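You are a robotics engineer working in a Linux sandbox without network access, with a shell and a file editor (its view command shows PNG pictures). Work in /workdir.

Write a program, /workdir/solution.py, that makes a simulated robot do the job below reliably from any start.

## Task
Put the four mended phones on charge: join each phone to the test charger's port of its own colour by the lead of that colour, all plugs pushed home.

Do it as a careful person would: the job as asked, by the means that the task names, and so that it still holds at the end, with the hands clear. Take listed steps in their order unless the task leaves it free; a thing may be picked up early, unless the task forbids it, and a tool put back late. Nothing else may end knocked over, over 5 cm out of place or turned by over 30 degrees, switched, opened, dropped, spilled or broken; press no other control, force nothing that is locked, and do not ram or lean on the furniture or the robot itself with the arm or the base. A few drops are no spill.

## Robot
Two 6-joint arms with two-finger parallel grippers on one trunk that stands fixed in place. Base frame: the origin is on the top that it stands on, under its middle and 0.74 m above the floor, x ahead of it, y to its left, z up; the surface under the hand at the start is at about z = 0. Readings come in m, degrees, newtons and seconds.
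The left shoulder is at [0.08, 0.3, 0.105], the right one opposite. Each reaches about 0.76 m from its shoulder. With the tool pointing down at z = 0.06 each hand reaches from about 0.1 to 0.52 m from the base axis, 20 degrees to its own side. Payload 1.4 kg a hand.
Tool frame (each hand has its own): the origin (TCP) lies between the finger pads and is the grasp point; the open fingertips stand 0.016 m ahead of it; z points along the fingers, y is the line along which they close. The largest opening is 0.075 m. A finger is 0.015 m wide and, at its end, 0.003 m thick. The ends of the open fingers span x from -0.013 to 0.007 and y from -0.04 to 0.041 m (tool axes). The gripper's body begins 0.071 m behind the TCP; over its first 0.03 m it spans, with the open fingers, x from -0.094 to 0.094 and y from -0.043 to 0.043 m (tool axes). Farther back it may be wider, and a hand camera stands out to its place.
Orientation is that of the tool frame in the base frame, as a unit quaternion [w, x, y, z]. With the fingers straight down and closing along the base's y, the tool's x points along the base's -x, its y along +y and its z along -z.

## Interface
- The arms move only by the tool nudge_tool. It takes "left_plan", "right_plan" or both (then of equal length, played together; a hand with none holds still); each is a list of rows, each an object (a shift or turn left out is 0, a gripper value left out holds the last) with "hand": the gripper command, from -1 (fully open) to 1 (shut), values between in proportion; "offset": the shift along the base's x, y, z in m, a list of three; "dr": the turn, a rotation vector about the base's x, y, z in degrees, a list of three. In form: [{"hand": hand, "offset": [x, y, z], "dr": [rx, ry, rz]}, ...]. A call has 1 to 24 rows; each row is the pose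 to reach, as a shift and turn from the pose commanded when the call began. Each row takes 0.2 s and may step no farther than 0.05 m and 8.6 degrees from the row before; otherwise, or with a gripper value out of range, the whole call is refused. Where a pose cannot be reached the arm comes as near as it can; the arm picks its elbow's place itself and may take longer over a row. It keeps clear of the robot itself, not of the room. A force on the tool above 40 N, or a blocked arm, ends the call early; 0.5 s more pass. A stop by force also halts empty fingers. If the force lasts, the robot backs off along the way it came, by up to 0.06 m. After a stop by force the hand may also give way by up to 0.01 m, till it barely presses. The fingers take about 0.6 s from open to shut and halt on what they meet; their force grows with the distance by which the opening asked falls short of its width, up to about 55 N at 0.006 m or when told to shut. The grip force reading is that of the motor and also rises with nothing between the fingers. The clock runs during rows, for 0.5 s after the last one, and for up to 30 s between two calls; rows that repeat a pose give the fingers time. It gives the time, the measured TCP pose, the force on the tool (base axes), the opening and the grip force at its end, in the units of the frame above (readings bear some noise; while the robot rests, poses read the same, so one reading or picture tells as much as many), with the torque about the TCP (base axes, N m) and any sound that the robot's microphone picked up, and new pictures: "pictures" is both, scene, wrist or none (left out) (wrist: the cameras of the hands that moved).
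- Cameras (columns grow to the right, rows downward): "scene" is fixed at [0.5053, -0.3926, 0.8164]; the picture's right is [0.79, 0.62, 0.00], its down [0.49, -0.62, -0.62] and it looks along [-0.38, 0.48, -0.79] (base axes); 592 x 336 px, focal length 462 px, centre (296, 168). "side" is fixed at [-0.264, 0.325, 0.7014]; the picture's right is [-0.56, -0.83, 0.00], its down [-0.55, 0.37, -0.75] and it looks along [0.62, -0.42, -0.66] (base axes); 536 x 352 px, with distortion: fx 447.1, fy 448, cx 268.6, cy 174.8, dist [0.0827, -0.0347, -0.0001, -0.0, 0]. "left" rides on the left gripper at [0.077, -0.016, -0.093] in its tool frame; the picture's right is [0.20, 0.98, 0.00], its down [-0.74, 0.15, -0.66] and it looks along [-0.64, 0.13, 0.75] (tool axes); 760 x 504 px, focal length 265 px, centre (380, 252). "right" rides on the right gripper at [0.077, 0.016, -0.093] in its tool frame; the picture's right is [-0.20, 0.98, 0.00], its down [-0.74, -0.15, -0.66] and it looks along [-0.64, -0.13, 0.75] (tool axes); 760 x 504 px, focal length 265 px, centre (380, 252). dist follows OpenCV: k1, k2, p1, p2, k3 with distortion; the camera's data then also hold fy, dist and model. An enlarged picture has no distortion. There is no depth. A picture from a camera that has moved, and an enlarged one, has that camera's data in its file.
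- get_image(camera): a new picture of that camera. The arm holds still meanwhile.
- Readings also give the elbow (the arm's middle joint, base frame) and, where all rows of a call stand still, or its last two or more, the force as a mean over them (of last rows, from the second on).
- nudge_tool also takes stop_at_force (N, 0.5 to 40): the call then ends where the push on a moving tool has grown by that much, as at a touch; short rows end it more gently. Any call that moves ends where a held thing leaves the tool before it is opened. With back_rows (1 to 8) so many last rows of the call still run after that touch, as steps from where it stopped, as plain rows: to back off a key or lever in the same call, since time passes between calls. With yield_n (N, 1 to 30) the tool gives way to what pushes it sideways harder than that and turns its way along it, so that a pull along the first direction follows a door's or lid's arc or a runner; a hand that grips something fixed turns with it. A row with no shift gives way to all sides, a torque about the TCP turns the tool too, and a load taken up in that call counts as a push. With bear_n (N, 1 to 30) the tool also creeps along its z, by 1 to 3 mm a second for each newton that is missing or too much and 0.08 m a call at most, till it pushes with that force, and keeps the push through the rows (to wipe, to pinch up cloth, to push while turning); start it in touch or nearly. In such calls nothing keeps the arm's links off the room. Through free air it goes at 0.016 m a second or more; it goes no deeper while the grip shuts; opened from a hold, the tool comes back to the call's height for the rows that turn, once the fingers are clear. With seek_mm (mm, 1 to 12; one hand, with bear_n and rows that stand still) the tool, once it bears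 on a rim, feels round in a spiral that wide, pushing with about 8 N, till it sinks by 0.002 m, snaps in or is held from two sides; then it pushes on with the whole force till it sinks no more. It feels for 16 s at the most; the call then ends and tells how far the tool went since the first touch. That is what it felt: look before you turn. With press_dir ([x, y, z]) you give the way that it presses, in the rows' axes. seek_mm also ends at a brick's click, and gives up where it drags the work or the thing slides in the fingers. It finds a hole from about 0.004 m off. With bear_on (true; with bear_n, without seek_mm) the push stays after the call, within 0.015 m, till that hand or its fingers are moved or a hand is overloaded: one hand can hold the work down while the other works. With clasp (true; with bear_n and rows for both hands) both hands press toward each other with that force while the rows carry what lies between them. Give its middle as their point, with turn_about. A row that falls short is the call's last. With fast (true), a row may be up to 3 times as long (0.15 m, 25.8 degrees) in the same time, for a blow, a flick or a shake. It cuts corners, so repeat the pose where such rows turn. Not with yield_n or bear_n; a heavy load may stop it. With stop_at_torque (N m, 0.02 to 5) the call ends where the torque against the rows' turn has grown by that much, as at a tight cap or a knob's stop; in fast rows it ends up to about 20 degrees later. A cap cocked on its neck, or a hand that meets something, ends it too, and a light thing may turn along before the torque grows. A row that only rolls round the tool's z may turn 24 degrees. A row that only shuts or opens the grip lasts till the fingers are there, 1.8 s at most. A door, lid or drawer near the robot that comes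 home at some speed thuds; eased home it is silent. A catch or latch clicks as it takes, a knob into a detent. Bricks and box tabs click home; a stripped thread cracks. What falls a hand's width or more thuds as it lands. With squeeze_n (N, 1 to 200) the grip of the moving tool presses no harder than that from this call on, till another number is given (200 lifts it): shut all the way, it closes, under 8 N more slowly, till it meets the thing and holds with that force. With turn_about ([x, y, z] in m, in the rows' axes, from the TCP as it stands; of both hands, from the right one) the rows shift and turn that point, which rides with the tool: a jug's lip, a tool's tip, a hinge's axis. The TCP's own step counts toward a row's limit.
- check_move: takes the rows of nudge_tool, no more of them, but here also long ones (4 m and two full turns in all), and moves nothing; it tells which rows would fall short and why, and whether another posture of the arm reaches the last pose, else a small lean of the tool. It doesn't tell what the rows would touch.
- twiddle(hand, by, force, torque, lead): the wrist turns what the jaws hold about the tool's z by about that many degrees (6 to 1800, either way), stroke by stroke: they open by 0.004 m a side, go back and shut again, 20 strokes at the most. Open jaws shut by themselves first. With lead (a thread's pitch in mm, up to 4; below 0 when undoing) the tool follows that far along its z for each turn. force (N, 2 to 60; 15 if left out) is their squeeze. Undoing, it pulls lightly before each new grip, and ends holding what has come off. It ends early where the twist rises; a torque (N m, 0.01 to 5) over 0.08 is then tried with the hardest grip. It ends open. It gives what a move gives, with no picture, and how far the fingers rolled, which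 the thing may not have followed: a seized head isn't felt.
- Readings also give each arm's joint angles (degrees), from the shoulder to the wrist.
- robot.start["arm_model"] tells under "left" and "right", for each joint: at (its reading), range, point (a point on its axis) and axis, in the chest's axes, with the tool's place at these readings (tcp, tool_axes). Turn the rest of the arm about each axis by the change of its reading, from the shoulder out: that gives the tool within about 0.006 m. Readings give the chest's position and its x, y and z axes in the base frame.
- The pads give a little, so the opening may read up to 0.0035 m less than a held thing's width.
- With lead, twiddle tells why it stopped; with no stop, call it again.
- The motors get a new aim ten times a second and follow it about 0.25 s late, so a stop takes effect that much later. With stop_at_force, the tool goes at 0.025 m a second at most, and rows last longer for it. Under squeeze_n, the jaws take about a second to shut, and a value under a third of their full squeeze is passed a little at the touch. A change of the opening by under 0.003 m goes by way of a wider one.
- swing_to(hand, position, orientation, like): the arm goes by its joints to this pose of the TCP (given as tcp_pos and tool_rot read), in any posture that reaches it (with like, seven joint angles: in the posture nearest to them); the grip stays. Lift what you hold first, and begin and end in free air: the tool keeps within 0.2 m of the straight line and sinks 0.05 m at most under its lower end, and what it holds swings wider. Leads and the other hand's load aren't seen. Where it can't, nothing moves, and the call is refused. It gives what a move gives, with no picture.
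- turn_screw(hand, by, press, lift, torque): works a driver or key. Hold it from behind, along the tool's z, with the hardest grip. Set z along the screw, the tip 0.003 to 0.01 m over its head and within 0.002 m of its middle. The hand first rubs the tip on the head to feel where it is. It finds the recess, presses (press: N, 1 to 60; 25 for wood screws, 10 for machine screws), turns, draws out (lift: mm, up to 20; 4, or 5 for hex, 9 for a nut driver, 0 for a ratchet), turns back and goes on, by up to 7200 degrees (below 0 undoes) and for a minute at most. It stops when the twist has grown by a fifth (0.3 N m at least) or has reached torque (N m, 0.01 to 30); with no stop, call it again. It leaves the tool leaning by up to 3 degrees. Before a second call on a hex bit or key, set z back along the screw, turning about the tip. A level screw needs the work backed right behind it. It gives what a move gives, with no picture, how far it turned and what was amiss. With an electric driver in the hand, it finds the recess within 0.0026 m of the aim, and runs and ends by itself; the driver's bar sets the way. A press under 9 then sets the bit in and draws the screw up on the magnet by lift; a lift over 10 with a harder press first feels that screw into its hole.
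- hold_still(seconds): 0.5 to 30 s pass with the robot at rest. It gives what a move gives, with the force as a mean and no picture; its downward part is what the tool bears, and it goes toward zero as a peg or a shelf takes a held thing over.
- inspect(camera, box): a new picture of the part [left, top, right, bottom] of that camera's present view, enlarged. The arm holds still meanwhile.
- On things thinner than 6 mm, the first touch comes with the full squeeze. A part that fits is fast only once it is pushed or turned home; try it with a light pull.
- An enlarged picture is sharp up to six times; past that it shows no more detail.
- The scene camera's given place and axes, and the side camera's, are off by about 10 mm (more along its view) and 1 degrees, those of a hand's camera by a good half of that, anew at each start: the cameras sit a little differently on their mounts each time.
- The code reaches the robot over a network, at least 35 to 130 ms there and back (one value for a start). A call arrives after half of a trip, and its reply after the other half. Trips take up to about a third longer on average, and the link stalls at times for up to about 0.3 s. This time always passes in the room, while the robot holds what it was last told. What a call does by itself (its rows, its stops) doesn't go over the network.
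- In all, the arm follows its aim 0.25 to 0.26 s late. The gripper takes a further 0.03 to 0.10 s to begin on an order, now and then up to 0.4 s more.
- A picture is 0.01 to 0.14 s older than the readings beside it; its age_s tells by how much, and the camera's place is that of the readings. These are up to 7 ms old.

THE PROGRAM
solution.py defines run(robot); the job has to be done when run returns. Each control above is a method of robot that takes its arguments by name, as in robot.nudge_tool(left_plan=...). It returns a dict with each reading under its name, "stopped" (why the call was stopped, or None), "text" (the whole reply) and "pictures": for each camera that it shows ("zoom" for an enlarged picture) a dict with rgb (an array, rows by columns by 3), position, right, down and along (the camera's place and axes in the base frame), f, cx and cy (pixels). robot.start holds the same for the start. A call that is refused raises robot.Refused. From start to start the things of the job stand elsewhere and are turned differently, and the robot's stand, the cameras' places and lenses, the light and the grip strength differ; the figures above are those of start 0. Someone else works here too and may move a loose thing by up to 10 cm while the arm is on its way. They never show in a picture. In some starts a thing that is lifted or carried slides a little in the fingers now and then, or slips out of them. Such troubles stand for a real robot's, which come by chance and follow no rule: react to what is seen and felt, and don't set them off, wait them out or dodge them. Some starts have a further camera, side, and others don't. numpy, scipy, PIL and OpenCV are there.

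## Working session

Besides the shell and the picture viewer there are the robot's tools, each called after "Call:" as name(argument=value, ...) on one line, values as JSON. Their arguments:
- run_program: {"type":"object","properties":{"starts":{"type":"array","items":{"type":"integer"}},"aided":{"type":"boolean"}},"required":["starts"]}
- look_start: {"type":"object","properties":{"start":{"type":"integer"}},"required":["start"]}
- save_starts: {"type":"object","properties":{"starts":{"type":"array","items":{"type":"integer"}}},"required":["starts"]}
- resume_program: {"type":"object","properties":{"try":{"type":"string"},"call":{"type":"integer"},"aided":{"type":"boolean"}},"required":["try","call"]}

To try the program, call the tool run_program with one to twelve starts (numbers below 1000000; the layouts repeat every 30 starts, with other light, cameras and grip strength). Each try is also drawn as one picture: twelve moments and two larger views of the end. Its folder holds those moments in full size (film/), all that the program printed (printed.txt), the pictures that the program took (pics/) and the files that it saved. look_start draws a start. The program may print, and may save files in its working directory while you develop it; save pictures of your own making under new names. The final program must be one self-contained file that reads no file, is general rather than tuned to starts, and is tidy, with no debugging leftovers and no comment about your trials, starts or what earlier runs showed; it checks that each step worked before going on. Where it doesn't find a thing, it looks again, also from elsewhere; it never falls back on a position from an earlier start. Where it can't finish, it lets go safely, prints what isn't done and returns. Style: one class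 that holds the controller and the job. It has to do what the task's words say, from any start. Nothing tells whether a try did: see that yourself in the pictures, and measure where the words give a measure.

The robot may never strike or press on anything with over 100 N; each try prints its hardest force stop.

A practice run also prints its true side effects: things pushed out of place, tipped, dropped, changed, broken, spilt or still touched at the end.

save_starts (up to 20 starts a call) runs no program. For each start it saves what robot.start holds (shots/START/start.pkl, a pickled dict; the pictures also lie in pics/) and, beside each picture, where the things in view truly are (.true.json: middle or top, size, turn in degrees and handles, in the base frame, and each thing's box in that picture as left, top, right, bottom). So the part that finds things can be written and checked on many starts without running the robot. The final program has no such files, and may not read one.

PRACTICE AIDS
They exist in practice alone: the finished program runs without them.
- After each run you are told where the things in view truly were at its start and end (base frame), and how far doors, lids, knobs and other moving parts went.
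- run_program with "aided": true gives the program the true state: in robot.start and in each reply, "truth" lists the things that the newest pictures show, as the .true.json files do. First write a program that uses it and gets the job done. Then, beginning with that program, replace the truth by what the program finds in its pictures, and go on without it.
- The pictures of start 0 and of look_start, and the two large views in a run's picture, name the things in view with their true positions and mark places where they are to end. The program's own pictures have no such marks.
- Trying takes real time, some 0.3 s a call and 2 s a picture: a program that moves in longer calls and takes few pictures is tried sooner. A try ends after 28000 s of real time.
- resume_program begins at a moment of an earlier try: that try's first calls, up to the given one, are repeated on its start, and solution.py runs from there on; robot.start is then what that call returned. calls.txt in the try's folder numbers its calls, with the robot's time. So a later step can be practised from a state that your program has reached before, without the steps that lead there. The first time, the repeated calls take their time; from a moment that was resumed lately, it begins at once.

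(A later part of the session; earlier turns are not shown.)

```bash
cd /workdir && cat src/b_vision.py
```

```text
# ---------------------------------------------------------------- pictures

def rays(pic, pixels):
    """Unit rays, in the camera's frame, through pixels."""
    flat = (np.atleast_2d(pixels) + 0.5 - [pic["cx"], pic["cy"]]) / pic["f"]
    return unit(np.c_[flat, np.ones(len(flat))])


def project(pic, points):
    points = np.asarray(points)
    return points[..., :2] / np.maximum(points[..., 2:], 1e-3) * pic["f"] + [pic["cx"] - 0.5, pic["cy"] - 0.5]


def sample(image, pixels):
    where = [pixels[..., 1], pixels[..., 0]]
    if image.ndim == 2:
        return map_coordinates(image, where, order=1, mode="nearest")
    return np.stack([map_coordinates(image[..., c], where, order=1, mode="nearest") for c in range(3)], -1)


def in_picture(pic, pixels, margin=3):
    height, width = pic["rgb"].shape[:2]
    u, v = pixels[..., 0], pixels[..., 1]
    return (u > margin) & (v > margin) & (u < width - 1 - margin) & (v < height - 1 - margin)


def smooth(pic):
    if "smooth" not in pic:
        pic["smooth"] = cv2.GaussianBlur(pic["rgb"].astype(np.float32), (0, 0), 0.7)
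    return pic["smooth"]


def likeness(rgb, colour):
    """How much of a colour each pixel shows: about 1 on a lead, below 0.5 on wood and greys."""
    r, g, b = rgb[..., 0], rgb[..., 1], rgb[..., 2]
    top = np.maximum(rgb.max(-1), 25)
    if colour == "red":
        return (r - np.maximum(g, b)) / top / 0.55 - 0.22
    if colour == "green":
        return (g - np.maximum(r, b)) / top / 0.55 + 0.15
    if colour == "blue":
        return (np.minimum(b - r, 2.2 * (b - g))) / top / 0.7
    return (np.minimum(r, g) - b) / top / 0.32 - 0.9


def colour_map(pic, colour):
    if colour not in pic:
        pic[colour] = likeness(smooth(pic), colour)
    return pic[colour]


def finger_mask(pic):
    """Dark grey pixels."""
    rgb = smooth(pic)
    top = rgb.max(-1)
    return (top < 115) & (top - rgb.min(-1) < 8 + 0.27 * top)


def find_slots(pic):
    """Dark four-sided holes in coloured faces: a list of (colour, middle pixel, area in px)."""
    found = []
    grey = smooth(pic).mean(-1)
    for colour in COLOURS:
        mask = (colour_map(pic, colour) > 0.55).astype(np.uint8)
        outlines, tree = cv2.findContours(mask, cv2.RETR_CCOMP, cv2.CHAIN_APPROX_NONE)
        for outline, links in zip(outlines, tree[0] if outlines else []):
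            area = cv2.contourArea(outline)
            if links[3] < 0 or area < 60 or area < 0.8 * cv2.contourArea(cv2.convexHull(outline)):
                continue
            middle = outline[:, 0].mean(0)
            if sample(grey, middle[None])[0] < 110:
                found.append((colour, middle, area))
    return found


def slot_outline(kind):
    """Points along the middle of a port's rim, and their outward normals, in the port's frame."""
    points, normals = [], []
    half = SLOT[kind] / 2
    for axis, count in ((1, 20), (0, 8)):
        for sign in (-1, 1):
            for along in np.linspace(-1, 1, count) * (half[1 - axis] - 0.0007):
                point, normal = np.zeros(3), np.zeros(3)
                point[1 + axis], point[2 - axis], normal[1 + axis] = sign * half[axis], along, sign
                points.append(point)
                normals.append(normal)
    return np.array(points), np.array(normals)


def rim_points(pic, colour, kind, port, reach):
    """Where the bright rim shows, within reach (m) of where a port pose puts it.

    Gives the model points, the pixels found for them and the rim's normals in the picture.
    """
    points, normals = slot_outline(kind)
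    steps = np.linspace(-reach, reach, 41)

    def across(offsets):
        return project(pic, apply(port, points[:, None] + offsets[..., None] * normals[:, None]))

    white = smooth(pic).min(-1)
    side = max(1.1 * RIM, 3.0 * port[2, 3] / pic["f"])
    inner, outer = across(steps[None] - side), across(steps[None] + side)
    ridge = sample(white, across(steps[None])) - np.maximum(sample(white, inner), sample(white, outer))
    hole, face = sample(smooth(pic), inner), sample(colour_map(pic, colour), outer)
    ridge[(face < 0.45) | (hole.max(-1) > 150) | (likeness(hole, colour) > face - 0.25)] = 0
    best = ridge.argmax(1)
    fine = steps[best][:, None] + np.linspace(-side, side, 21)
    profile = sample(white, across(fine))
    floor = np.maximum(profile[:, 0], profile[:, -1])[:, None]
    weight = np.maximum(profile - floor - 0.25 * (profile.max(1, keepdims=True) - floor), 0)
    offsets = (weight * fine).sum(1, keepdims=True) / (weight.sum(1, keepdims=True) + 1e-9)
    pixels = across(offsets)[:, 0]
    tangent = unit(project(pic, apply(port, points + 1e-4 * np.cross(normals, [1, 0, 0])))
                   - project(pic, apply(port, points)))
    strength = ridge.max(1)
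    good = (strength > max(8, 0.3 * np.percentile(strength, 90))) & (weight.sum(1) > 0) & in_picture(pic, pixels)
    return points[good], pixels[good], np.c_[-tangent[:, 1], tangent[:, 0]][good]


def moved(pose, change):
    """The pose shifted by change[:3] and turned about its origin by change[3:], both in its own axes."""
    return pose @ frame(change[:3], rot(change[3:]))


def fit_port(pic, colour, kind, guess, spread, turn=1.0, reach=0.002):
    """Pose of a port in the camera's frame (x into the port), or None.

    The guess is trusted to spread (m) along the line of sight and to turn (deg).
    """
    sight = guess[:3, :3].T @ unit(guess[:3, 3])
    change = np.zeros(6)
    for reach in (reach, reach / 2, 0.0005):
        points, pixels, normals = rim_points(pic, colour, kind, moved(guess, change), reach)
        if len(points) < 12:
            return None

        def misfit(x):
            off = ((project(pic, apply(moved(guess, x), points)) - pixels) * normals).sum(1)
            pull = np.r_[x[:3] / 0.01, x[:3] @ sight / spread, x[3:] / np.radians(turn)]
            return np.r_[np.sign(off) * np.sqrt(np.log1p((off / 0.7) ** 2)), pull]

        change = least_squares(misfit, change, x_scale=[0.001] * 3 + [0.01] * 3, method="lm").x
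    pose = moved(guess, change)
    good = np.abs(((project(pic, apply(pose, points)) - pixels) * normals).sum(1)) < 1.2
    ends = np.abs(points[:, 1]) > SLOT[kind][0] / 2 - 1e-6
    if (good & ends).sum() < 3 or (good & ~ends).sum() < 8:
        return None
    return {"pose": pose, "share": good.sum() / 56, "points": points[good], "pixels": pixels[good],
            "normals": normals[good]}


def other_colours(pic, colour):
    return np.any([colour_map(pic, other) > 0.6 for other in COLOURS if other != colour], 0)


def outline_points(pic, colour, cut):
    """Sub-pixel edge points of a colour's patches, with their outward normals."""
    if (colour, cut) not in pic:
        mask = (colour_map(pic, colour) > cut).astype(np.uint8)
        points, normals = [np.zeros((0, 2))], [np.zeros((0, 2))]
        lag, stride = (4, 3) if pic["f"] > 600 else (2, 1)
        for outline in cv2.findContours(mask, cv2.RETR_LIST, cv2.CHAIN_APPROX_NONE)[0]:
            if len(outline) > 20:
                chain = outline[:, 0].astype(float)
                tangent = unit(np.roll(chain, -lag, 0) - np.roll(chain, lag, 0))
                points.append(chain[::stride])
                normals.append(np.c_[-tangent[:, 1], tangent[:, 0]][::stride])
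        points, normals = np.vstack(points), np.vstack(normals)
        steps = np.arange(-lag + 0.5, lag + 1.01, 0.5)
        profile = sample(smooth(pic), points[:, None] + steps[:, None] * normals[:, None])
        chroma = profile - 0.75 * profile.mean(-1, keepdims=True)
        jump = unit(chroma[:, -1] - chroma[:, 0])
        slope = np.maximum((np.diff(chroma, axis=1) * jump[:, None]).sum(-1), 0) ** 2
        points = points + normals * ((slope * (steps[1:] - 0.25)).sum(1) / (slope.sum(1) + 1e-9))[:, None]
        keep = in_picture(pic, points)
        pic[colour, cut] = points[keep], normals[keep]
    return pic[colour, cut]


def outline_distance(directions, plug, kind):
    """How far rays pass outside a plug body's outline, m; below 0 inside."""
    along = unit(plug[:3, 3])
    right = unit(np.cross([0, 1, 0], along))
    view = np.array([right, np.cross(along, right), along])
    corners = apply(plug, CORNERS * (BODY[kind] / 2 - BODY_RADIUS)) @ view.T
    directions = directions @ view.T
    flat = corners[:, :2] / corners[:, 2:]
    first = cv2.convexHull((flat * 1000).astype(np.float32), returnPoints=False).ravel()
    second = np.roll(first, -1)
    edge = flat[second] - flat[first]
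    offset = (directions[:, :2] / directions[:, 2:])[:, None] - flat[first]
    share = np.clip((offset * edge).sum(2) / (edge * edge).sum(1), 0, 1)
    distance = np.linalg.norm(offset - share[..., None] * edge, axis=2)
    nearest, rows = distance.argmin(1), np.arange(len(directions))
    inside = (edge[:, 0] * offset[..., 1] - edge[:, 1] * offset[..., 0] > 0).all(1)
    share = share[rows, nearest]
    depth = (1 - share) * corners[first[nearest], 2] + share * corners[second[nearest], 2]
    return np.where(inside, -1, 1) * distance[rows, nearest] * depth - BODY_RADIUS


def body_outline(pic, plug, kind, tip=False):
    """A plug body's outline in the picture, as a polygon; on request with its metal tip."""
    ball = unit(np.array([[a, b, c] for a in range(-2, 3) for b in range(-2, 3) for c in range(-2, 3)], float))
    surface = ((CORNERS * (BODY[kind] / 2 - BODY_RADIUS))[:, None] + BODY_RADIUS * ball).reshape(-1, 3)
    if tip:
        surface = np.vstack([surface, apply(nose_of(kind), CORNERS * np.r_[0.001, SLOT[kind] / 2])])
    return cv2.convexHull(project(pic, apply(plug, surface)).astype(np.float32))[:, 0]


def fit_plug(pic, colour, kind, guess, spread, **options):
    """The best of the fits of a plug's outline; its top may mirror the room and look pale."""
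    best = None
    for cut in (0.5, 0.33, 0.18):
        fit = fit_outline(pic, colour, kind, guess, np.array(spread), cut, **options)
        if fit and (not best or fit["share"] > 1.05 * best["share"]):
            best = fit
    return best


def fit_outline(pic, colour, kind, guess, spread, cut, gate=0.003, hidden=None, ends_only=False):
    """Pose of a plug in the camera's frame from its outline, or None.

    spread: how far the guess may be off along (m) and about (deg) the plug's own axes.
    hidden: a mask of things in front, whose edges are not the plug's.
    ends_only: go by its front and rear edge alone, as the fingers cover its sides.
    """
    points, normals = outline_points(pic, colour, cut)
    near = rays(pic, points) @ unit(guess[:3, 3]) > np.cos((0.016 + gate) / np.linalg.norm(guess[:3, 3]))
    if hidden is not None:
        near &= sample(hidden.astype(np.float32), points + 4 * normals) < 0.5
    if ends_only:
        across = unit(np.diff(project(pic, apply(guess, [[0, 0, 0], [0, 0.001, 0]])), axis=0)[0])
        near &= np.abs(normals @ across) < 0.3
    points, normals = points[near], normals[near]
    if len(points) < 20:
        return None
    sight, beside = rays(pic, points), rays(pic, points + normals)
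    pixel = np.linalg.norm(beside - sight, axis=1) * np.linalg.norm(guess[:3, 3])
    spread = np.r_[spread[:3], np.radians(spread[3:])]
    finest = max(0.00012, 0.45 * np.median(pixel))
    change = np.zeros(6)
    for gate in np.geomspace(gate, 3 * finest, 5):
        pose = moved(guess, change)
        distance = outline_distance(sight, pose, kind)
        use = (np.abs(distance) < gate) & (outline_distance(beside, pose, kind) - distance > 0.8 * pixel)
        if use.sum() < 14:
            return None

        def misfit(x):
            off = outline_distance(sight[use], moved(guess, x), kind) / (gate / 3)
            return np.r_[np.sign(off) * np.sqrt(np.log1p(off ** 2) * 60 / max(use.sum(), 60)), x / spread]

        change = least_squares(misfit, change, x_scale=[0.001] * 3 + [0.05] * 3, method="lm", max_nfev=60).x
    pose = moved(guess, change)
    good = use & (np.abs(outline_distance(sight, pose, kind)) < 1.5 * finest)
    length = cv2.arcLength(body_outline(pic, pose, kind), True)
    return {"pose": pose, "share": good.sum() * (3.3 if pic["f"] > 600 else 1.1) / length, "pixels": points[good]}


def match_plug(pic, colour, place, turns, kinds, slack=0.007, hidden=None):
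    """The plug that best explains a coloured patch near a place: (score, kind, pose in the camera's frame).

    turns: the axes, in the camera's frame, that the plug may have.
    """
    cell, half = 0.0005, 48
    reach = half + int(slack / cell)
    along = unit(place)
    right = unit(np.cross([0, 1, 0], along))
    view = np.array([right, np.cross(along, right)])
    grid = np.arange(-reach, reach + 1) * cell
    pixels = project(pic, place + grid[None, :, None] * view[0] + grid[:, None, None] * view[1])
    patch = np.clip((sample(colour_map(pic, colour), pixels) - (0.3 if colour == "blue" else 0.5)) * 5, -1, 1) * in_picture(pic, pixels)
    if hidden is not None:
        patch *= 1 - sample(hidden.astype(np.float32), pixels)
    best = (-1.0, None, None)
    for kind in kinds:
        for axes in turns:
            def flat(points):
                return np.round((np.asarray(points) @ axes.T @ view.T / cell + half) * 16).astype(np.int32)

            hull = cv2.convexHull(flat(CORNERS * (BODY[kind] / 2 - BODY_RADIUS)))
            tail = flat([[-BODY[kind][0] / 2 - 0.001, 0, 0], [-BODY[kind][0] / 2 - 0.008, 0, 0]])
            mould = np.zeros((2 * half + 1,) * 2, np.float32)
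            cv2.polylines(mould, [hull], True, -1, int(2 * (BODY_RADIUS + 0.003) / cell), shift=4)
            cv2.polylines(mould, [tail], False, 0, int(0.008 / cell), shift=4)
            cv2.polylines(mould, [tail], False, 2, int(0.003 / cell), shift=4)
            cv2.polylines(mould, [hull], True, 1, int(2 * BODY_RADIUS / cell), shift=4)
            cv2.fillConvexPoly(mould, hull, 1, shift=4)
            scores = cv2.matchTemplate(patch.astype(np.float32), mould, cv2.TM_CCORR) / np.abs(mould).sum()
            _, score, _, corner = cv2.minMaxLoc(scores)
            if score > best[0]:
                best = (score, kind, frame(place + (np.array(corner) - reach + half) * cell @ view, axes))
    return best


def cells_of(points):
    """Indices into TABLE of points on the table."""
    return tuple(np.round((np.asarray(points) - TABLE[0, 0, :2]) / 0.001).astype(int).T[::-1])


def table_view(pic, hidden):
    """Which cells of the table a picture shows, and for each colour those that have it."""
    points = apply(inv(pic["pose"]), TABLE)
    pixels = project(pic, points)
    seen = in_picture(pic, pixels) & (points[..., 2] > 0.03)
    seen &= np.linalg.norm(TABLE - pic["pose"][:3, 3], axis=-1) < 1.8 * pic["pose"][2, 3]
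    seen[seen] = sample(hidden.astype(np.float32), pixels[seen]) < 0.5
    masks = {colour: np.zeros(seen.shape, np.uint8) for colour in COLOURS}
    for colour, mask in masks.items():
        mask[seen] = sample(colour_map(pic, colour), pixels[seen]) > 0.5
    return seen, masks


def broad(mask, size):
    """The parts of a mask that are at least so many cells wide."""
    disc = cv2.getStructuringElement(cv2.MORPH_ELLIPSE, (size, size))
    return cv2.morphologyEx(mask.astype(np.uint8), cv2.MORPH_OPEN, disc)


def thick_patches(mask):
    """Places on the table where a colour's mask is broader than a cable."""
    count, labels, stats, _ = cv2.connectedComponentsWithStats(broad(mask, 7))
    places = []
    for k in range(1, count):
        if 60 < stats[k, 4] < 2500:
            cells = TABLE[labels == k]
            long = np.linalg.svd(cells - cells.mean(0), full_matrices=False)[2][0]
            ends = (-0.012, 0, 0.012) if stats[k, 4] > 700 else (0,)
            places += [cells.mean(0) + long * end for end in ends]
    return places


def find_crossings(masks):
    """Where one cable is cut in two by another that lies on it: a list of (upper colour, lower colour, place)."""
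    found = []
    for lower, mask in masks.items():
        count, labels, stats, _ = cv2.connectedComponentsWithStats(mask)
        pieces = [np.argwhere(labels == k) for k in range(1, count) if 15 < stats[k, 4] < 4000]
        for first, second in combinations(pieces, 2):
            distances = cdist(first, second)
            a, b = np.unravel_index(distances.argmin(), distances.shape)
            line = tuple(np.linspace(first[a], second[b], 15).round().astype(int).T)
            found += [(upper, lower, TABLE[line].mean(0)[:2]) for upper in masks
                      if upper != lower and distances[a, b] < 22 and masks[upper][line].mean() > 0.3]
    return found


def match_port(pic, colour, kind, guess, cover, reach=0.004):
    """A partly hidden port, sought in the plane of its face: (pose, length of rim seen in m), or None.

    cover: the outline, in the picture, of the plug in front of it.
    """
    cell = 0.0001
    half = np.round(SLOT[kind] / 2 / cell).astype(int)
    side, span = int(round(RIM / cell)) + 1, int(reach / cell)
    y, z = np.meshgrid(*[np.arange(-n - span - side, n + span + side + 1) * cell for n in half])
    pixels = project(pic, apply(guess, np.stack([0 * y, y, z], -1)))
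    mask = np.zeros(pic["rgb"].shape[:2], np.uint8)
    cv2.fillConvexPoly(mask, np.round(cover).astype(np.int32), 1)
    clear = sample(cv2.dilate(mask, np.ones((7, 7), np.uint8)), pixels) == 0
    rgb = sample(smooth(pic), pixels)
    white, top, face = np.log(rgb.min(-1) + 12), rgb.max(-1), likeness(rgb, colour)
    total = 0
    for axis in (0, 1):
        for sign in (-1, 1):
            def beside(image, way):
                return np.roll(image, -way * sign * side, 1 - axis)

            ridge = np.clip((white - np.maximum(beside(white, 1), beside(white, -1))) / 0.5, 0, 1)
            ridge *= clear & (beside(face, 1) > 0.4) & ((beside(top, -1) < 0.8 * beside(top, 1)) | ~beside(clear, -1))
            line = np.zeros(2 * (half[::-1] + side) + 1, np.float32)
            index = [slice(side, -side)] * 2
            index[1 - axis] = side + half[axis] * (1 + sign)
            line[tuple(index)] = cell * (1 if axis else 2)
            total = total + cv2.matchTemplate(ridge.astype(np.float32), line, cv2.TM_CCORR)
    if total.max() < 0.002:
        return None
    weight = np.maximum(total - 0.93 * total.max(), 0)
    labels = cv2.connectedComponents((weight > 0).astype(np.uint8))[1]
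    weight *= labels == labels.flat[total.argmax()]
    shift = (np.indices(total.shape) * weight).sum((1, 2)) / weight.sum() - span
    return guess @ frame([0, shift[1] * cell, shift[0] * cell]), total.max()
```

```bash
cd /workdir && cat src/c_arm.py
```

```text
def find_fingertips(pic):
    """Pixels of the two finger ends in a close picture of the open hand, or None."""
    dark = finger_mask(pic)
    mask = cv2.morphologyEx(dark[:-len(dark) // 6].astype(np.uint8), cv2.MORPH_OPEN, np.ones((5, 5), np.uint8))
    count, labels, stats, _ = cv2.connectedComponentsWithStats(mask)
    rooted = [k for k in range(1, count) if stats[k, 1] + stats[k, 3] == mask.shape[0] and stats[k, 4] > 600]
    rows, columns = np.nonzero(np.isin(labels, rooted))
    tips = []
    for half in (columns < mask.shape[1] / 2, columns >= mask.shape[1] / 2):
        if not half.any() or rows[half].min() < 5:
            return None
        top = rows[half].min()
        end = half & (rows < top + 0.007 * pic["f"])
        if np.ptp(columns[end]) > 0.04 * pic["f"]:
            return None
        tips.append([columns[end].mean(), top + 0.001 * pic["f"]])
    return np.array(tips)


class Trouble(Exception):
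    """A step did not work."""


class PhoneCharging:
    """The controller of both arms, and the job."""

    def __init__(self, robot):
        self.robot = robot
        self.reading = robot.start
        self.arms = {hand: self.new_arm(hand) for hand in HANDS}
        self.ports = {}
        self.sightings = []
        self.plugs = {}
        self.done = set()
        self.scores = {}  # of the plugs that were seen since the last move
        self.cables = {colour: np.zeros((0, 2)) for colour in COLOURS}
        self.crossings = []
        self.traced = set()  # the leads whose bend was seen since the last move
        self.sides = {}
        self.spans = {}
        self.reach = {}
        self.setbacks = Counter()
        self.shifts = Counter()
        self.searched = False
        self.held = None
        self.row = level([0.42, 0, PORT_HEIGHT], 0)

    def note(self, *words):
        pass

    # ------------------------------------------------------------ the arms

    def new_arm(self, hand):
        start = self.robot.start
        model = start["arm_model"][hand]
        chest = frame(start["chest position"], np.array(start["chest axes"]).T)
        chain = {"home": np.radians(model["at"])[JOINTS],
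                 "axes": unit(np.array(model["axis"])[JOINTS] @ chest[:3, :3].T),
                 "points": apply(chest, np.array(model["point"])[JOINTS]),
                 "tool": chest @ frame(model["tcp"], square_up(np.array(model["tool_axes"]).T))}
        pic = start["pictures"][hand]
        mount = inv(chain["tool"]) @ self.read_camera(pic)
        lens = {"f": pic["f"], "cx": pic["cx"], "cy": pic["cy"], "size": np.array(pic["rgb"].shape[1::-1])}
        return {"chain": chain, "range": np.radians(model["range"])[JOINTS], "side": 1 if hand == "left" else -1,
                "q": chain["home"].copy(), "aim": chain["home"].copy(), "edges": np.array([-DEADBAND, DEADBAND]),
                "parked": True, "lens": lens, "read_mount": mount, "mount": mount.copy(), "error": np.zeros(9)}

    @staticmethod
    def read_camera(pic):
        return frame(pic["position"], square_up(np.array([pic["right"], pic["down"], pic["along"]]).T))

    def take(self, reply):
        """Keep a reply's readings; the joint angles are sharpened by the finer reading of the tool."""
        self.reading = reply
        for hand, arm in self.arms.items():
            coarse = np.radians(reply[hand + "_joint angles"])[JOINTS]
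            pose, jac = forward(arm["chain"], coarse, True)
            turn = rotvec(quaternion_matrix(reply[hand + "_tool_rot"]) @ pose[:3, :3].T)
            error = np.r_[np.array(reply[hand + "_tcp_pos"]) - pose[:3, 3], turn]
            weight = np.array([14.0] * 3 + [1.0] * 3)
            system = np.vstack([jac * weight[:, None], np.eye(6)])
            arm["q"] = coarse + np.linalg.lstsq(system, np.r_[error * weight, np.zeros(6)], rcond=None)[0]
        return reply

    def tool(self, hand, q=None, error=None):
        """Best estimate of the tool's true pose."""
        arm = self.arms[hand]
        q, error = arm["q"] if q is None else q, arm["error"] if error is None else error
        return forward(arm["chain"], q + error[:6]) @ frame(error[6:])

    def solve(self, hand, pose, near=None, margin=2.5):
        """Joint readings at which the tool truly has this pose, or None."""
        arm = self.arms[hand]
        near = arm["q"] if near is None else near
        q = inverse(arm["chain"], pose @ frame(-arm["error"][6:]), near + arm["error"][:6])
        if q is None:
            return None
        q = q - arm["error"][:6]
        low, high = (arm["range"] + np.radians([margin, -margin])).T
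        return q if (q > low).all() and (q < high).all() else None

    def can_reach(self, hand, *poses):
        """Whether a hand gets to the poses with its upper arm and its camera clear of the trunk."""
        for pose in poses:
            q = self.solve(hand, pose, self.seed(hand, pose), margin=4.0)
            if q is None or q[1] * np.cos(q[0]) < LEAN_BACK or np.linalg.norm(self.camera(hand, q)[:2, 3]) < 0.07:
                return False
        return True

    def seed(self, hand, pose):
        """Rough joint angles for a pose, to start the search from."""
        arm = self.arms[hand]
        offset = pose[:3, 3] - arm["chain"]["points"][0]
        bearing = np.arctan2(offset[1], offset[0])
        yaw = np.arctan2(-pose[0, 1], pose[1, 1])
        return np.array([-arm["side"] * bearing, 0.3, 1.7, 0.9, np.pi / 2, arm["side"] * (yaw - bearing)])

    def send(self, hand, aims, **options):
        """Command joint aims, one to a row."""
        arm = self.arms[hand]
        grip = options.pop("grip", None)
        steps, last = [], arm["aim"]
        for aim in aims:
            distance, angle = gap(forward(arm["chain"], aim), forward(arm["chain"], last))
            count = int(max(1, np.ceil(distance / 0.045), np.ceil(angle / 7.5)))
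            steps += [last + (aim - last) * (k + 1) / count for k in range(count)]
            last = aim
        for first in range(0, len(steps), 24):
            origin, rows = forward(arm["chain"], arm["aim"]), []
            for aim in steps[first:first + 24]:
                pose = forward(arm["chain"], aim)
                rows.append({"offset": (pose[:3, 3] - origin[:3, 3]).tolist(),
                             "dr": np.degrees(rotvec(pose[:3, :3] @ origin[:3, :3].T)).tolist()})
                if grip is not None:
                    rows[-1]["hand"] = float(grip)
            reply = self.take(self.robot.nudge_tool(**{hand + "_plan": rows}, **options))
            arm["aim"] = aim
            if reply["stopped"] or "out of reach" in reply["text"]:
                self.note("SEND", reply["stopped"], reply["text"])
                arm["aim"] = arm["q"].copy()
                raise Trouble(f"the {hand} arm did not get through its move")
        return reply

    def follow(self, hand, path, learn=True, loads=None, **options):
        """Lead the joints along a path. Each aim runs ahead of its joint by its friction, and by loads if given."""
        arm = self.arms[hand]
        loads = np.zeros((len(path), 6)) if loads is None else loads
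        middle, half = arm["edges"].mean(0), (arm["edges"][1] - arm["edges"][0]) / 2
        start, lead = arm["q"], arm["aim"] - arm["q"]
        marks = [start] + list(path)
        aims, way = [], np.zeros(6)
        for k in range(len(path)):
            ahead = marks[min(k + 3, len(path))] - marks[k]
            way = np.clip(way + ahead / np.radians(0.06), -1, 1) if k == 0 or len(path) - k > 2 else way
            if k == 0:
                aims += [start + lead + (middle + half * way - lead) * share for share in (0.5, 0.85)]
            aims.append(path[k] + middle + half * way + loads[k])
        reply = self.send(hand, aims + [aims[-1]], **options)
        if learn:
            miss = np.clip(path[-1] - arm["q"], -0.01, 0.01) * (np.abs(way) == 1)
            arm["edges"] += miss * np.array([np.where(way < 0, 0.5, 0.15), np.where(way > 0, 0.5, 0.15)])
        return reply

    def plan(self, hand, poses, step=0.03, turn=6.0, least=1):
        """Joint path along straight lines through true tool poses, or None."""
        path, last, q = [], self.tool(hand), self.arms[hand]["q"]
        for pose in poses:
            distance, angle = gap(last, pose)
            count = int(max(least, np.ceil(distance / step - 1e-6), np.ceil(angle / turn - 1e-3)))
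            for k in range(count):
                q = self.solve(hand, between(last, pose, (k + 1) / count), q, margin=1.5)
                if q is None:
                    return None
                path.append(q)
            last = pose
        return path

    def go(self, hand, *poses, step=0.03, turn=6.0, least=1, **options):
        path = self.plan(hand, poses, step, turn, least)
        if path is None:
            raise Trouble(f"the {hand} arm cannot reach")
        return self.follow(hand, path, **options)

    def rise(self, hand):
        """Lift a hand clear of the bench; at the end of its reach, from the shoulder alone."""
        arm, tool = self.arms[hand], self.tool(hand)
        if self.plan(hand, [raised(tool, TRAVEL_HEIGHT)]) is None:
            lift = forward(arm["chain"], arm["q"], True)[1][2, 1]
            step = np.eye(6)[1] * max(0.0, TRAVEL_HEIGHT - tool[2, 3]) / lift
            self.follow(hand, [arm["q"] + step * share for share in (0.3, 0.6, 1.0)], learn=False)

    def travel(self, hand, pose, **options):
        """Take a hand to a pose by way of a height that clears the bench; the other hand makes room first."""
        arm, other = self.arms[hand], HANDS[hand == "left"]
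        if not self.arms[other]["parked"]:
            self.park(other)
        arm["parked"] = False
        self.rise(hand)
        up, over = raised(self.tool(hand), TRAVEL_HEIGHT), raised(pose, TRAVEL_HEIGHT)
        end = self.solve(hand, over, self.seed(hand, over))
        if self.plan(hand, [up, over]) is None and end is not None:
            path = (self.plan(hand, [up]) or [arm["q"]])
            self.follow(hand, path + list(np.linspace(path[-1], end, 12)[1:]), **options)
            up = over
        return self.go(hand, up, over, pose, **options)

    def open_to(self, hand, width):
        arm = self.arms[hand]
        return self.send(hand, [arm["aim"]] * 3, grip=1 - 2 * width / FULL_OPENING)

    # ------------------------------------------------------------ the cameras

    def look(self, hand, point=None, zoom=1.0):
        """A picture from a hand's camera; with a point (camera frame), an enlarged one around it."""
        arm = self.arms[hand]
        if point is None:
            pic = dict(self.robot.get_image(camera=hand)["pictures"][hand])
        else:
            size = arm["lens"]["size"]
            corner = np.clip(project(arm["lens"], point) - size / zoom / 2, 0, size - size / zoom)
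            box = [int(round(value)) for value in np.r_[corner, corner + size / zoom]]
            pic = dict(self.robot.inspect(camera=hand, box=box)["pictures"]["zoom"])
        q = inverse(arm["chain"], self.read_camera(pic) @ inv(arm["read_mount"]), arm["q"])
        pic.update(hand=hand, q=arm["q"] if q is None else q)
        pic["pose"] = self.camera(hand, pic["q"])
        return pic

    def camera(self, hand, q=None, error=None):
        return self.tool(hand, q, error) @ self.arms[hand]["mount"]

    def look_at(self, hand, place, zoom):
        return self.look(hand, apply(inv(self.camera(hand)), place), zoom)

    def find_own_fingers(self, hand):
        """Tie the camera to the fingers by where it sees their open ends, the same in two views."""
        arm, places = self.arms[hand], []
        for x, y, yaw in ((0.25, 0.22, 0), (0.24, 0.14, 0), (0.25, 0.05, -20), (0.22, 0.10, 15), (0.28, 0.0, -45),
                          (0.27, 0.18, -30), (0.21, 0.2, -10)):
            pose = frame([x, y * arm["side"], TRAVEL_HEIGHT], hand_axes(np.radians(yaw * arm["side"]), 0))
            self.travel(hand, pose, grip=-1)
            pic = self.look(hand, apply(inv(arm["read_mount"]), TIP), 3.0)
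            tips = find_fingertips(pic)
            if tips is None:
                continue
            sight = rays(pic, tips) @ arm["mount"][:3, :3].T
            span = np.array([0, self.reading[hand + "_grip_width"] + 2 * TIP_INSET, 0])
            ends = sight * np.linalg.lstsq(np.c_[-sight[0], sight[1]], span, rcond=None)[0][:, None]
            place = TIP - ends.mean(0)
            self.note("fingers", hand, (place - arm["read_mount"][:3, 3]) * 1e3, (ends[1] - ends[0]) * 1e3)
            alike = [other for other in places if np.linalg.norm(other - place) < 0.001]
            if alike:
                arm["mount"][:3, 3] = (place + alike[0]) / 2
                return
            if np.linalg.norm(ends[1] - ends[0] - span) < 0.003:
                places.append(place)
        if places:
            arm["mount"][:3, 3] = np.median(places, 0)

    def spot_ports(self, pic):
        """Measure every empty port that a picture shows; a port that is empty is not done."""
        upright = pic["pose"][:3, :3].T @ self.row[:3, :3]
        for colour, pixel, area in find_slots(pic):
            sight = rays(pic, pixel)[0]
            facing = abs(sight @ upright[:, 0])
            depths = {kind: pic["f"] * np.sqrt(np.prod(SLOT[kind] + RIM) * facing / sight[2] ** 3 / area)
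                      for kind in KINDS}
            flanks = apply(frame(sight * depths["wide"], upright), [[0, y, 0] for y in (-0.018, 0.018)])
            same = sample(colour_map(pic, colour), project(pic, flanks)) > 0.5
            kind = "narrow" if same.all() else "wide"
            guess = frame(sight * depths[kind], upright)
            if same[0] != same[1] or abs((pic["pose"] @ guess)[2, 3] - PORT_HEIGHT) > 0.04:
                continue
            fit = fit_port(pic, colour, kind, guess, 0.02, turn=5.0)
            if fit and fit["share"] > 0.7:
                self.sightings.append((pic["hand"], pic["q"], (colour, kind), fit["pose"]))
                self.ports.setdefault((colour, kind), pic["pose"] @ fit["pose"])
                self.done.discard((colour, kind))

    def calibrate(self):
        """Fit the places of the ports and the errors of both arms to all sightings of ports."""
        names = sorted(self.ports)

        def unpack(x):
            row = level([x[18], 0, PORT_HEIGHT], x[19])
            return row, {name: row @ frame(x[20 + 3 * k:23 + 3 * k]) for k, name in enumerate(names)}

        def misfit(x):
            ports, cameras, out = unpack(x)[1], {}, []
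            for hand, q, name, seen in self.sightings:
                key = hand, q.tobytes()
                if key not in cameras:
                    cameras[key] = inv(self.camera(hand, q, x[:9] if hand == "left" else x[9:18]))
                expected = cameras[key] @ ports[name]
                off, sight = seen[:3, 3] - expected[:3, 3], unit(seen[:3, 3])
                out += [(off - 0.6 * (off @ sight) * sight) / 0.0012,
                        rotvec(seen[:3, :3] @ expected[:3, :3].T) / np.radians(1.5)]
            out = np.concatenate(out)
            return np.r_[np.sign(out) * 2 * np.sqrt(np.log1p(out ** 2 / 4)), x / spread]

        spread = np.r_[([0.035] * 6 + [0.003] * 3) * 2, 10, 1, [0.001, 10, 0.001] * len(names)]
        ahead = np.median([port[0, 3] for port in self.ports.values()])
        guess = np.r_[self.arms["left"]["error"], self.arms["right"]["error"], ahead, heading(self.row),
                      np.ravel([[0, self.ports[name][1, 3], 0] for name in names])]
        x = least_squares(misfit, guess, x_scale=np.minimum(spread, 0.03), method="lm", max_nfev=1500).x
        self.arms["left"]["error"], self.arms["right"]["error"] = x[:9], x[9:18]
        self.row, self.ports = unpack(x)
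        self.note("calib", len(self.sightings), np.degrees(x[:6]), x[6:9] * 1e3, np.degrees(x[9:15]), x[15:18] * 1e3,
                  "\n row", x[18], np.degrees(x[19]), {n: (p[:3, 3] * 1e3).round(1).tolist() for n, p in self.ports.items()},
                  "\n rms", np.sqrt((misfit(x)[:-len(x)].reshape(-1, 6) ** 2).mean(0)))

    def park(self, hand):
        side = self.arms[hand]["side"]
        self.travel(hand, frame([0.37, 0.30 * side, 0.13], hand_axes(0, 10)))
        self.arms[hand]["parked"] = True

    def middle(self):
        """Pose of the middle of the charger's face."""
        across = [port[1, 3] for name, port in self.ports.items() if name[1] == "wide"]
        y = np.mean(across) if across else 0.0
        return frame([self.row[0, 3] - y * np.tan(heading(self.row)), y, PORT_HEIGHT], self.row[:3, :3])

    def view_row(self, hand, back, across, height, yaw, tilt):
        """Look for ports from a place given from the charger; across and yaw count towards the hand's own side."""
        side, middle = self.arms[hand]["side"], self.middle()
        y = side * np.clip(side * middle[1, 3] + across, -0.03, 0.33)
        pose = frame([middle[0, 3] - back, y, height], hand_axes(np.radians(yaw * side), tilt))
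        if not self.can_reach(hand, pose):
            return
        self.travel(hand, pose, grip=-1)
        camera = self.camera(hand)[:3, 3]
        for turn in (-22, 22):
            y = camera[1] + (middle[0, 3] - camera[0]) * np.tan(np.radians(yaw * side + turn))
            self.spot_ports(self.look_at(hand, [middle[0, 3], y, PORT_HEIGHT], 3.0))
        if self.ports:
            self.row[0, 3] = np.median([port[0, 3] for port in self.ports.values()])

    def survey(self):
        """Find the eight ports, and learn each arm's errors from them."""
        for hand in HANDS:
            self.find_own_fingers(hand)
            for view in ((0.08, 0.06, 0.10, 0, 25), (0.06, -0.03, 0.09, 20, 30), (0.07, 0.15, 0.09, -30, 25),
                         (0.05, 0.19, 0.09, 0, 25)):
                self.view_row(hand, *view)
        for hand in HANDS[::-1]:
            for view in ((0.09, 0.28, 0.08, 0, 25), (0.09, 0.12, 0.08, 0, 25), (0.09, 0.0, 0.08, 0, 25)):
                if len(self.ports) < len(COLOURS) * len(KINDS):
                    self.view_row(hand, *view)
        if not self.ports:
            raise Trouble("no port can be seen")
        self.calibrate()
```

```bash
cd /workdir && cat src/d_job.py
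```

```text
    # ------------------------------------------------------------ finding the plugs

    def fixtures(self, pic):
        """Mask of the charger, the phones and the plugs that sit in them."""
        mask = np.zeros(pic["rgb"].shape[:2], np.uint8)
        for name, port in self.ports.items():
            boxes = [([0.075, 0, 0.002], [0.080, 0.042, 0.014]) if name[1] == "narrow"
                     else ([0.04, 0, 0.003], [0.044, 0.022, 0.020])]
            if name in self.done:
                boxes.append(([-0.014, 0, 0], [0.018, 0.013, 0.007]))
            for centre, half in boxes:
                corners = apply(inv(pic["pose"]) @ port, centre + CORNERS * half)
                if (corners[:, 2] > 0.01).all():
                    cv2.fillConvexPoly(mask, cv2.convexHull(project(pic, corners).astype(np.int32)), 1)
        return mask > 0

    def spot_plugs(self, pic):
        """Note the cables and the loose plugs that a picture shows."""
        camera, hidden = inv(pic["pose"]), self.fixtures(pic)
        seen, masks = table_view(pic, hidden | (broad(finger_mask(pic), 13) > 0))
        inner = cv2.erode(seen.astype(np.uint8), np.ones((21, 21), np.uint8))
        self.crossings = [crossing for crossing in self.crossings if not inner[cells_of(crossing[2])]]
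        self.crossings += find_crossings(masks)
        self.note("   crossings", [(u, l, (p * 1e3).round().tolist()) for u, l, p in self.crossings])
        turns = [camera[:3, :3] @ rot([0, 0, yaw]) for yaw in np.radians(np.arange(0, 360, 9))]
        for colour, mask in masks.items():
            points = TABLE[::2, ::2, :2][mask[::2, ::2] > 0]
            self.cables[colour] = np.vstack([self.cables[colour][~seen[cells_of(self.cables[colour])]], points])
            kinds = [kind for kind in KINDS if (colour, kind) not in self.done]
            cover = hidden | other_colours(pic, colour)
            matches = [match_plug(pic, colour, apply(camera, place), turns, kinds, hidden=cover)
                       for place in (thick_patches(mask) if kinds else [])]
            found = {}
            for score, kind, pose in sorted(matches, key=lambda match: -match[0]):
                pose = pic["pose"] @ pose
                if score > 0.62 and kind not in found and all(gap(pose, other)[0] > 0.018 for other in found.values()):
                    found[kind] = pose
                    self.note_plug((colour, kind), pose, score - 0.5 * gap(pose, pic["pose"])[0])

    def note_plug(self, name, pose, score):
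        """Keep the best sighting of a plug since the last move; of two names for one thing the better one wins."""
        partner = partner_of(name)
        twin = partner in self.plugs and gap(self.plugs[partner], pose)[0] < 0.012
        self.note("   sees", name, round(score, 2), fmt(pose))
        if score > max(self.scores.get(name, 0), twin * self.scores.get(partner, 0)):
            self.plugs[name] = level([*pose[:2, 3], BODY[name[1]][2] / 2], heading(pose))
            self.scores[name] = score
            if twin:
                self.forget(partner)

    def forget(self, name):
        self.plugs.pop(name, None)
        self.scores.pop(name, None)

    def overlook(self, hand, x, y, least_tilt=0):
        """Look down on the table round a place; with the fingers leaning back the view reaches nearer to the trunk."""
        side = self.arms[hand]["side"]
        place = [np.clip(x, 0.20, self.row[0, 3] - 0.06), side * np.clip(side * y, -0.03, 0.30)]
        for tilt, height in product(range(least_tilt, 21, 10), (0.10, 0.085)):
            pose = frame([*place, height], hand_axes(0, tilt))
            if self.can_reach(hand, pose):
                self.travel(hand, pose, grip=-1)
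                return self.spot_plugs(self.look(hand))

    def looker(self, y):
        """The hand to look at a place with: the one at work, if it gets there."""
        active = [hand for hand, arm in self.arms.items() if not arm["parked"] and arm["side"] * y > -0.08]
        return active[0] if active else HANDS[int(y < 0)]

    def look_for(self, name, hand=None):
        """Look at a plug's last place, and forget the plug if it is not there."""
        x, y = self.plugs[name][:2, 3]
        self.overlook(hand or self.looker(y), x - 0.01, y)
        if name not in self.scores:
            self.forget(name)

    def trace(self, colour):
        """Look at the bend of a lead, for other leads that lie on it."""
        self.traced.add(colour)
        ends = [self.seat(name) if name in self.done else self.plugs.get(name) for name in product([colour], KINDS)]
        if all(end is not None for end in ends):
            shape = lead_shape(*ends)
            x, y = shape[len(shape) // 2]
            self.overlook(self.looker(y), x + 0.07, y, least_tilt=-20)

    def find_missing(self):
        """Look all over the table for plugs whose place is not known."""
        middle = self.middle()
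        for back, y in ((0.10, -0.20), (0.10, -0.06), (0.10, 0.08), (0.10, 0.22), (0.19, 0.22), (0.19, 0.08),
                        (0.19, -0.06), (0.19, -0.20), (0.10, -0.32), (0.06, -0.13), (0.06, 0.0), (0.06, 0.15),
                        (0.10, 0.34)):
            if self.searched or len(self.plugs) + len(self.done) == len(self.ports):
                return
            self.overlook(self.looker(middle[1, 3] + y), middle[0, 3] - back, middle[1, 3] + y)
        self.searched = True

    def check_ports(self):
        """Look at all ports again; those that turn out empty are no longer counted as done."""
        for hand in HANDS:
            for across in (0.02, 0.17):
                self.view_row(hand, 0.05, across, 0.09, 0, 25)

    # ------------------------------------------------------------ handling a plug

    def measure_plug(self, hand, name, plug, zoom, slack, touching=False):
        """A close look at a plug that lies near this pose; gives its pose.

        With the fingertips touching the table, they tell how far off the plug is, unless its outline speaks against it.
        """
        colour, kind = name
        pic = self.look_at(hand, plug[:3, 3], zoom)
        guess, cover = inv(pic["pose"]) @ plug, other_colours(pic, colour)
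        turns = [guess[:3, :3] @ rot([0, 0, yaw]) for yaw in np.radians(np.arange(-16, 17, 4))]
        score, _, pose = match_plug(pic, colour, guess[:3, 3], turns, [kind], slack, cover)
        fits = [(1.0, fit_plug(pic, colour, kind, pose, [0.005, 0.005, 0.003, 3, 1, 8], hidden=cover))]
        if touching:
            camera, middle = pic["pose"][2, 3], apply(self.tool(hand), TIP)[2] + BODY[kind][2] / 2
            down = frame(pose[:3, 3] * (camera - middle) / (camera - (pic["pose"] @ pose)[2, 3]), pose[:3, :3])
            fits.append((1.15, fit_plug(pic, colour, kind, down, [0.005, 0.005, 0.0002, 3, 1, 8], hidden=cover)))
        if all(not fit or fit["share"] < 0.55 for _, fit in fits):
            fits.append((0.8, fit_plug(pic, colour, kind, pose, [0.005, 0.005, 0.005, 20, 8, 8], hidden=cover)))
        fit = max(fits, key=lambda item: item[0] * item[1]["share"] if item[1] else 0)[1]
        self.note("  close", round(score, 2), fit and (round(fit["share"], 2), fmt(pic["pose"] @ fit["pose"])), *[f and f"{f['share']:.2f}" for _, f in fits])
        if score < 0.5 or not fit or fit["share"] < 0.25:
            raise Trouble("the plug is not where it was")
        return unrolled(pic["pose"] @ fit["pose"])

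    def pick(self, hand, name):
        """Grip a plug across its body, with the fingertips on the table, and lift it."""
        arm, kind, plug = self.arms[hand], name[1], self.plugs[name]
        grip = grip_pose(kind)
        sink = np.interp(np.linalg.norm(plug[:2, 3] - arm["chain"]["points"][0, :2]), [0.2, 0.32], [0.0015, 0.004])
        self.travel(hand, frame([0, 0, 0.03]) @ plug @ grip, grip=1 - 2 * (BODY[kind][1] + 0.013) / FULL_OPENING)
        plug = self.measure_plug(hand, name, plug, 3.5, 0.018)
        for attempt in range(3):
            self.go(hand, frame([0, 0, 0.012]) @ plug @ grip, frame([0, 0, -sink]) @ plug @ grip,
                    step=0.004, learn=False)
            plug = self.measure_plug(hand, name, plug, 4.5, 0.008, touching=True)
            off = apply(inv(plug) @ self.tool(hand), TIP) - apply(grip, TIP)
            self.note("  down", off * 1e3, fmt(inv(plug @ grip) @ self.tool(hand)))
            if abs(off[0]) < 0.003 and abs(off[1]) < 0.004 and off[2] < 0.0025:
                break
            if off[2] > 0.007 or attempt == 2:
                raise Trouble("the fingers do not get round the plug")
            sink += min(sink, 0.003) * (off[2] > 0.0025)
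        held = inv(self.tool(hand)) @ plug
        held = frame(held[:3, 3] * [1, 0, 1], rot([0, np.arctan2(held[0, 2], held[0, 0]), 0]))
        self.held = {"hand": hand, "name": name, "pose": held}
        self.cables[name[0]] = np.zeros((0, 2))
        self.crossings = [crossing for crossing in self.crossings if name[0] not in crossing[:2]]
        self.searched = False
        with suppress(Trouble):
            self.send(hand, [arm["aim"]] * 3, grip=1)
        self.note("  shut", self.reading.get(hand + "_mean force"))
        self.check_grip()
        self.go(hand, frame([-0.012, 0, 0.018]) @ self.tool(hand), step=0.008, learn=False)

    def check_grip(self):
        width = self.reading[self.held["hand"] + "_grip_width"]
        self.note("  width", width)
        if not -0.0032 < width - BODY[self.held["name"][1]][1] < 0.0008:
            raise Trouble("the plug is not in the fingers as it should be")

    def nose(self):
        """Pose of the tip of the held plug."""
        return self.tool(self.held["hand"]) @ self.held["pose"] @ nose_of(self.held["name"][1])

    def tool_for(self, pose, offset=(0, 0, 0)):
        """The tool's pose that puts the held plug's tip at an offset from a pose."""
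        return pose @ frame(offset) @ inv(self.held["pose"] @ nose_of(self.held["name"][1]))

    def track_held(self, pic):
        """Follow a small slip of the plug in the fingers, as far as it shows across the line of sight."""
        mount = self.arms[pic["hand"]]["mount"]
        guess = inv(mount) @ self.held["pose"]
        fit = fit_plug(pic, *self.held["name"], guess, [0.002, 0.0001, 0.001, 0.1, 3, 0.1], ends_only=True)
        slip = fit and fit["pose"][:3, 3] - guess[:3, 3]
        slip = fit and slip - (slip @ unit(guess[:3, 3])) * unit(guess[:3, 3])
        self.note("  held", fit and (round(fit["share"], 2), round(np.linalg.norm(slip) * 1e3, 1), fmt(inv(guess) @ fit["pose"])))
        if fit and fit["share"] > 0.1:
            if np.linalg.norm(slip) > 0.0025:
                raise Trouble("the plug has slipped in the fingers")
            self.held["pose"] = mount @ frame(slip) @ guess

    def carry(self, pose):
        """Take the held plug over the other leads; pose is the tool's."""
        hand = self.held["hand"]
        self.go(hand, raised(self.tool(hand), CARRY_HEIGHT), raised(pose, CARRY_HEIGHT), pose, step=0.018, turn=4.0)
        self.check_grip()

    def let_go(self):
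        """Open the fingers a little and draw them up."""
        hand, (_, kind) = self.held["hand"], self.held["name"]
        self.held = None
        self.open_to(hand, BODY[kind][1] + 0.010)
        self.go(hand, frame([-0.006, 0, 0.022]) @ self.tool(hand), step=0.008, learn=False)

    def put_down(self, place):
        """Lay the held plug on the table at a pose."""
        name = self.held["name"]
        pose = place @ inv(self.held["pose"])
        self.carry(frame([0, 0, 0.015]) @ pose)
        self.go(self.held["hand"], pose, step=0.005, learn=False)
        self.let_go()
        self.plugs[name] = place

    # ------------------------------------------------------------ plugging in

    def view_port(self):
        """With the plug beside its port, measure the port; gives its pose."""
        hand, name = self.held["hand"], self.held["name"]
        arm, port = self.arms[hand], self.ports[name]
        aside = arm["side"] * (BODY[name[1]][1] / 2 + 0.020)
        for offset in ([-0.030, aside, 0.016], [-0.028, aside * 1.3, 0.026], [-0.030, -aside * 1.4, 0.020]):
            if not self.can_reach(hand, self.tool_for(port, offset)):
                continue
            self.carry(self.tool_for(port, offset))
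            pic = self.look_at(hand, port[:3, 3], 6)
            cover = body_outline(pic, inv(arm["mount"]) @ self.held["pose"], name[1], tip=True)
            found = match_port(pic, *name, inv(pic["pose"]) @ port, cover, 0.009)
            fit = found and fit_port(pic, *name, found[0], 0.006, reach=0.001)
            self.note("  port", found and round(found[1] * 1e3), fit and (round(fit["share"], 2), fmt(inv(port) @ pic["pose"] @ fit["pose"])))
            if fit and fit["share"] > 0.65:
                return frame((pic["pose"] @ fit["pose"])[:3, 3], port[:3, :3])
        raise Trouble("the port cannot be seen")

    def sight(self, port, pic, reach):
        """Correct a port's place by what shows of it between the fingers, ahead of the held plug."""
        name = self.held["name"]
        cover = body_outline(pic, inv(self.arms[pic["hand"]]["mount"]) @ self.held["pose"], name[1], tip=True)
        found = match_port(pic, *name, inv(pic["pose"]) @ port, cover, reach)
        self.note("  sight", found and (round(found[1] * 1e3), fmt(inv(port) @ pic["pose"] @ found[0])))
        if found and found[1] > 0.009:
            port = pic["pose"] @ found[0]
        self.note("    nose", fmt(inv(port) @ self.nose()))
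        return port

    def line_up(self, port, offset):
        """Bring the plug's tip on to the line of sight through its port.

        An error in depth does no harm along that line. Gives the port's corrected pose and the line's direction.
        """
        hand = self.held["hand"]
        way = port[:3, :3].T @ (self.nose()[:3, 3] - self.camera(hand)[:3, 3])
        way /= way[0]
        gate = offset - 0.005 * way
        height = max(0.0, (inv(port) @ self.nose())[2, 3] - 0.002)
        self.go(hand, self.tool_for(port, [-0.026, 0, height]), self.tool_for(port, [-0.024, gate[1], 0]),
                self.tool_for(port, [-0.018, gate[1], 0]), step=0.003)
        pic = self.look_at(hand, apply(self.nose(), [-0.008, 0, 0]), 6)
        self.track_held(pic)
        port = self.sight(port, pic, 0.004)
        self.go(hand, self.tool_for(port, [-0.012, gate[1], 0.0005]), step=0.0015)
        port = self.sight(port, self.look_at(hand, apply(self.nose(), [-0.008, 0, 0]), 6), 0.002)
        for attempt in range(4):
            back = [self.tool_for(port, gate - [0.007, 0, 0])] * bool(attempt)
            self.go(hand, *back, self.tool_for(port, gate), step=0.0015)
            miss = (inv(port) @ self.nose())[:3, 3] - gate
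            self.note("    gate", fmt(inv(port) @ self.nose()))
            if np.linalg.norm(miss - miss[0] * way) < 0.0008 + 0.0002 * attempt:
                break
        return port, way

    def push_home(self, port, offset, way):
        """Lead the tip on to the port, then bear on it. Tells whether the plug snapped in."""
        hand, kind = self.held["hand"], self.held["name"][1]
        arm = self.arms[hand]
        touch = offset + 0.004 * way
        self.go(hand, self.tool_for(port, touch), step=0.001, learn=False)
        self.note("  touch", fmt(inv(port) @ self.nose()))
        self.look_at(hand, apply(self.nose(), [-0.008, 0, 0]), 6)
        path = self.plan(hand, [self.tool_for(port, [SHELL[kind] + 0.002, *touch[1:]])], least=10)
        if path is None:
            raise Trouble(f"the {hand} arm cannot reach")
        pose, jac = forward(arm["chain"], path[-1], True)
        lever = pose[:3, :3] @ (self.held["pose"] @ nose_of(kind))[:3, 3]
        give = jac.T @ np.r_[port[:3, 0], np.cross(lever, port[:3, 0])] / STIFFNESS
        force = 13.0
        with suppress(Trouble):
            self.follow(hand, path, learn=False, loads=np.outer(np.linspace(0, 1, len(path)) ** 1.5 * force, give))
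            self.note("  press", force, fmt(inv(port) @ self.nose()), [l for l in self.reading["text"].split("\n") if "heard" in l])
            if "snap" not in self.reading["text"]:
                force += 4
                self.send(hand, [arm["aim"] + give * more for more in (1.5, 3, 4, 4)])
                self.note("  press", force, fmt(inv(port) @ self.nose()), [l for l in self.reading["text"].split("\n") if "heard" in l])
        snapped = "snap" in self.reading["text"]
        rest = self.solve(hand, frame(-0.00012 * force * port[:3, 0]) @ self.tool(hand)) + arm["edges"].mean(0)
        self.send(hand, [arm["aim"] + (rest - arm["aim"]) * share for share in (0.3, 0.6, 0.85, 1)])
        self.note("  rest", fmt(inv(port) @ self.nose()))
        return snapped

    def insert(self):
        """Put the held plug into its port and let go of it."""
        hand, name = self.held["hand"], self.held["name"]
        port = self.view_port()
        for y, z in ((0.4, 1.7), (1.3, 1.9), (0.3, 0.3), (-0.8, 1.7), (0.6, 3.2)):
            offset = np.array([0, y * self.arms[hand]["side"], z]) / 1000
            port, way = self.line_up(port, offset)
            home = self.push_home(port, offset, way)
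            self.note("TRY", hand, name, (y, z), home)
            if home:
                self.done.add(name)
                self.forget(name)
                self.let_go()
                return
            self.go(hand, frame(-0.012 * port[:3, 0]) @ self.tool(hand), step=0.002, learn=False)
            self.check_grip()
        raise Trouble("the plug does not go in")
```

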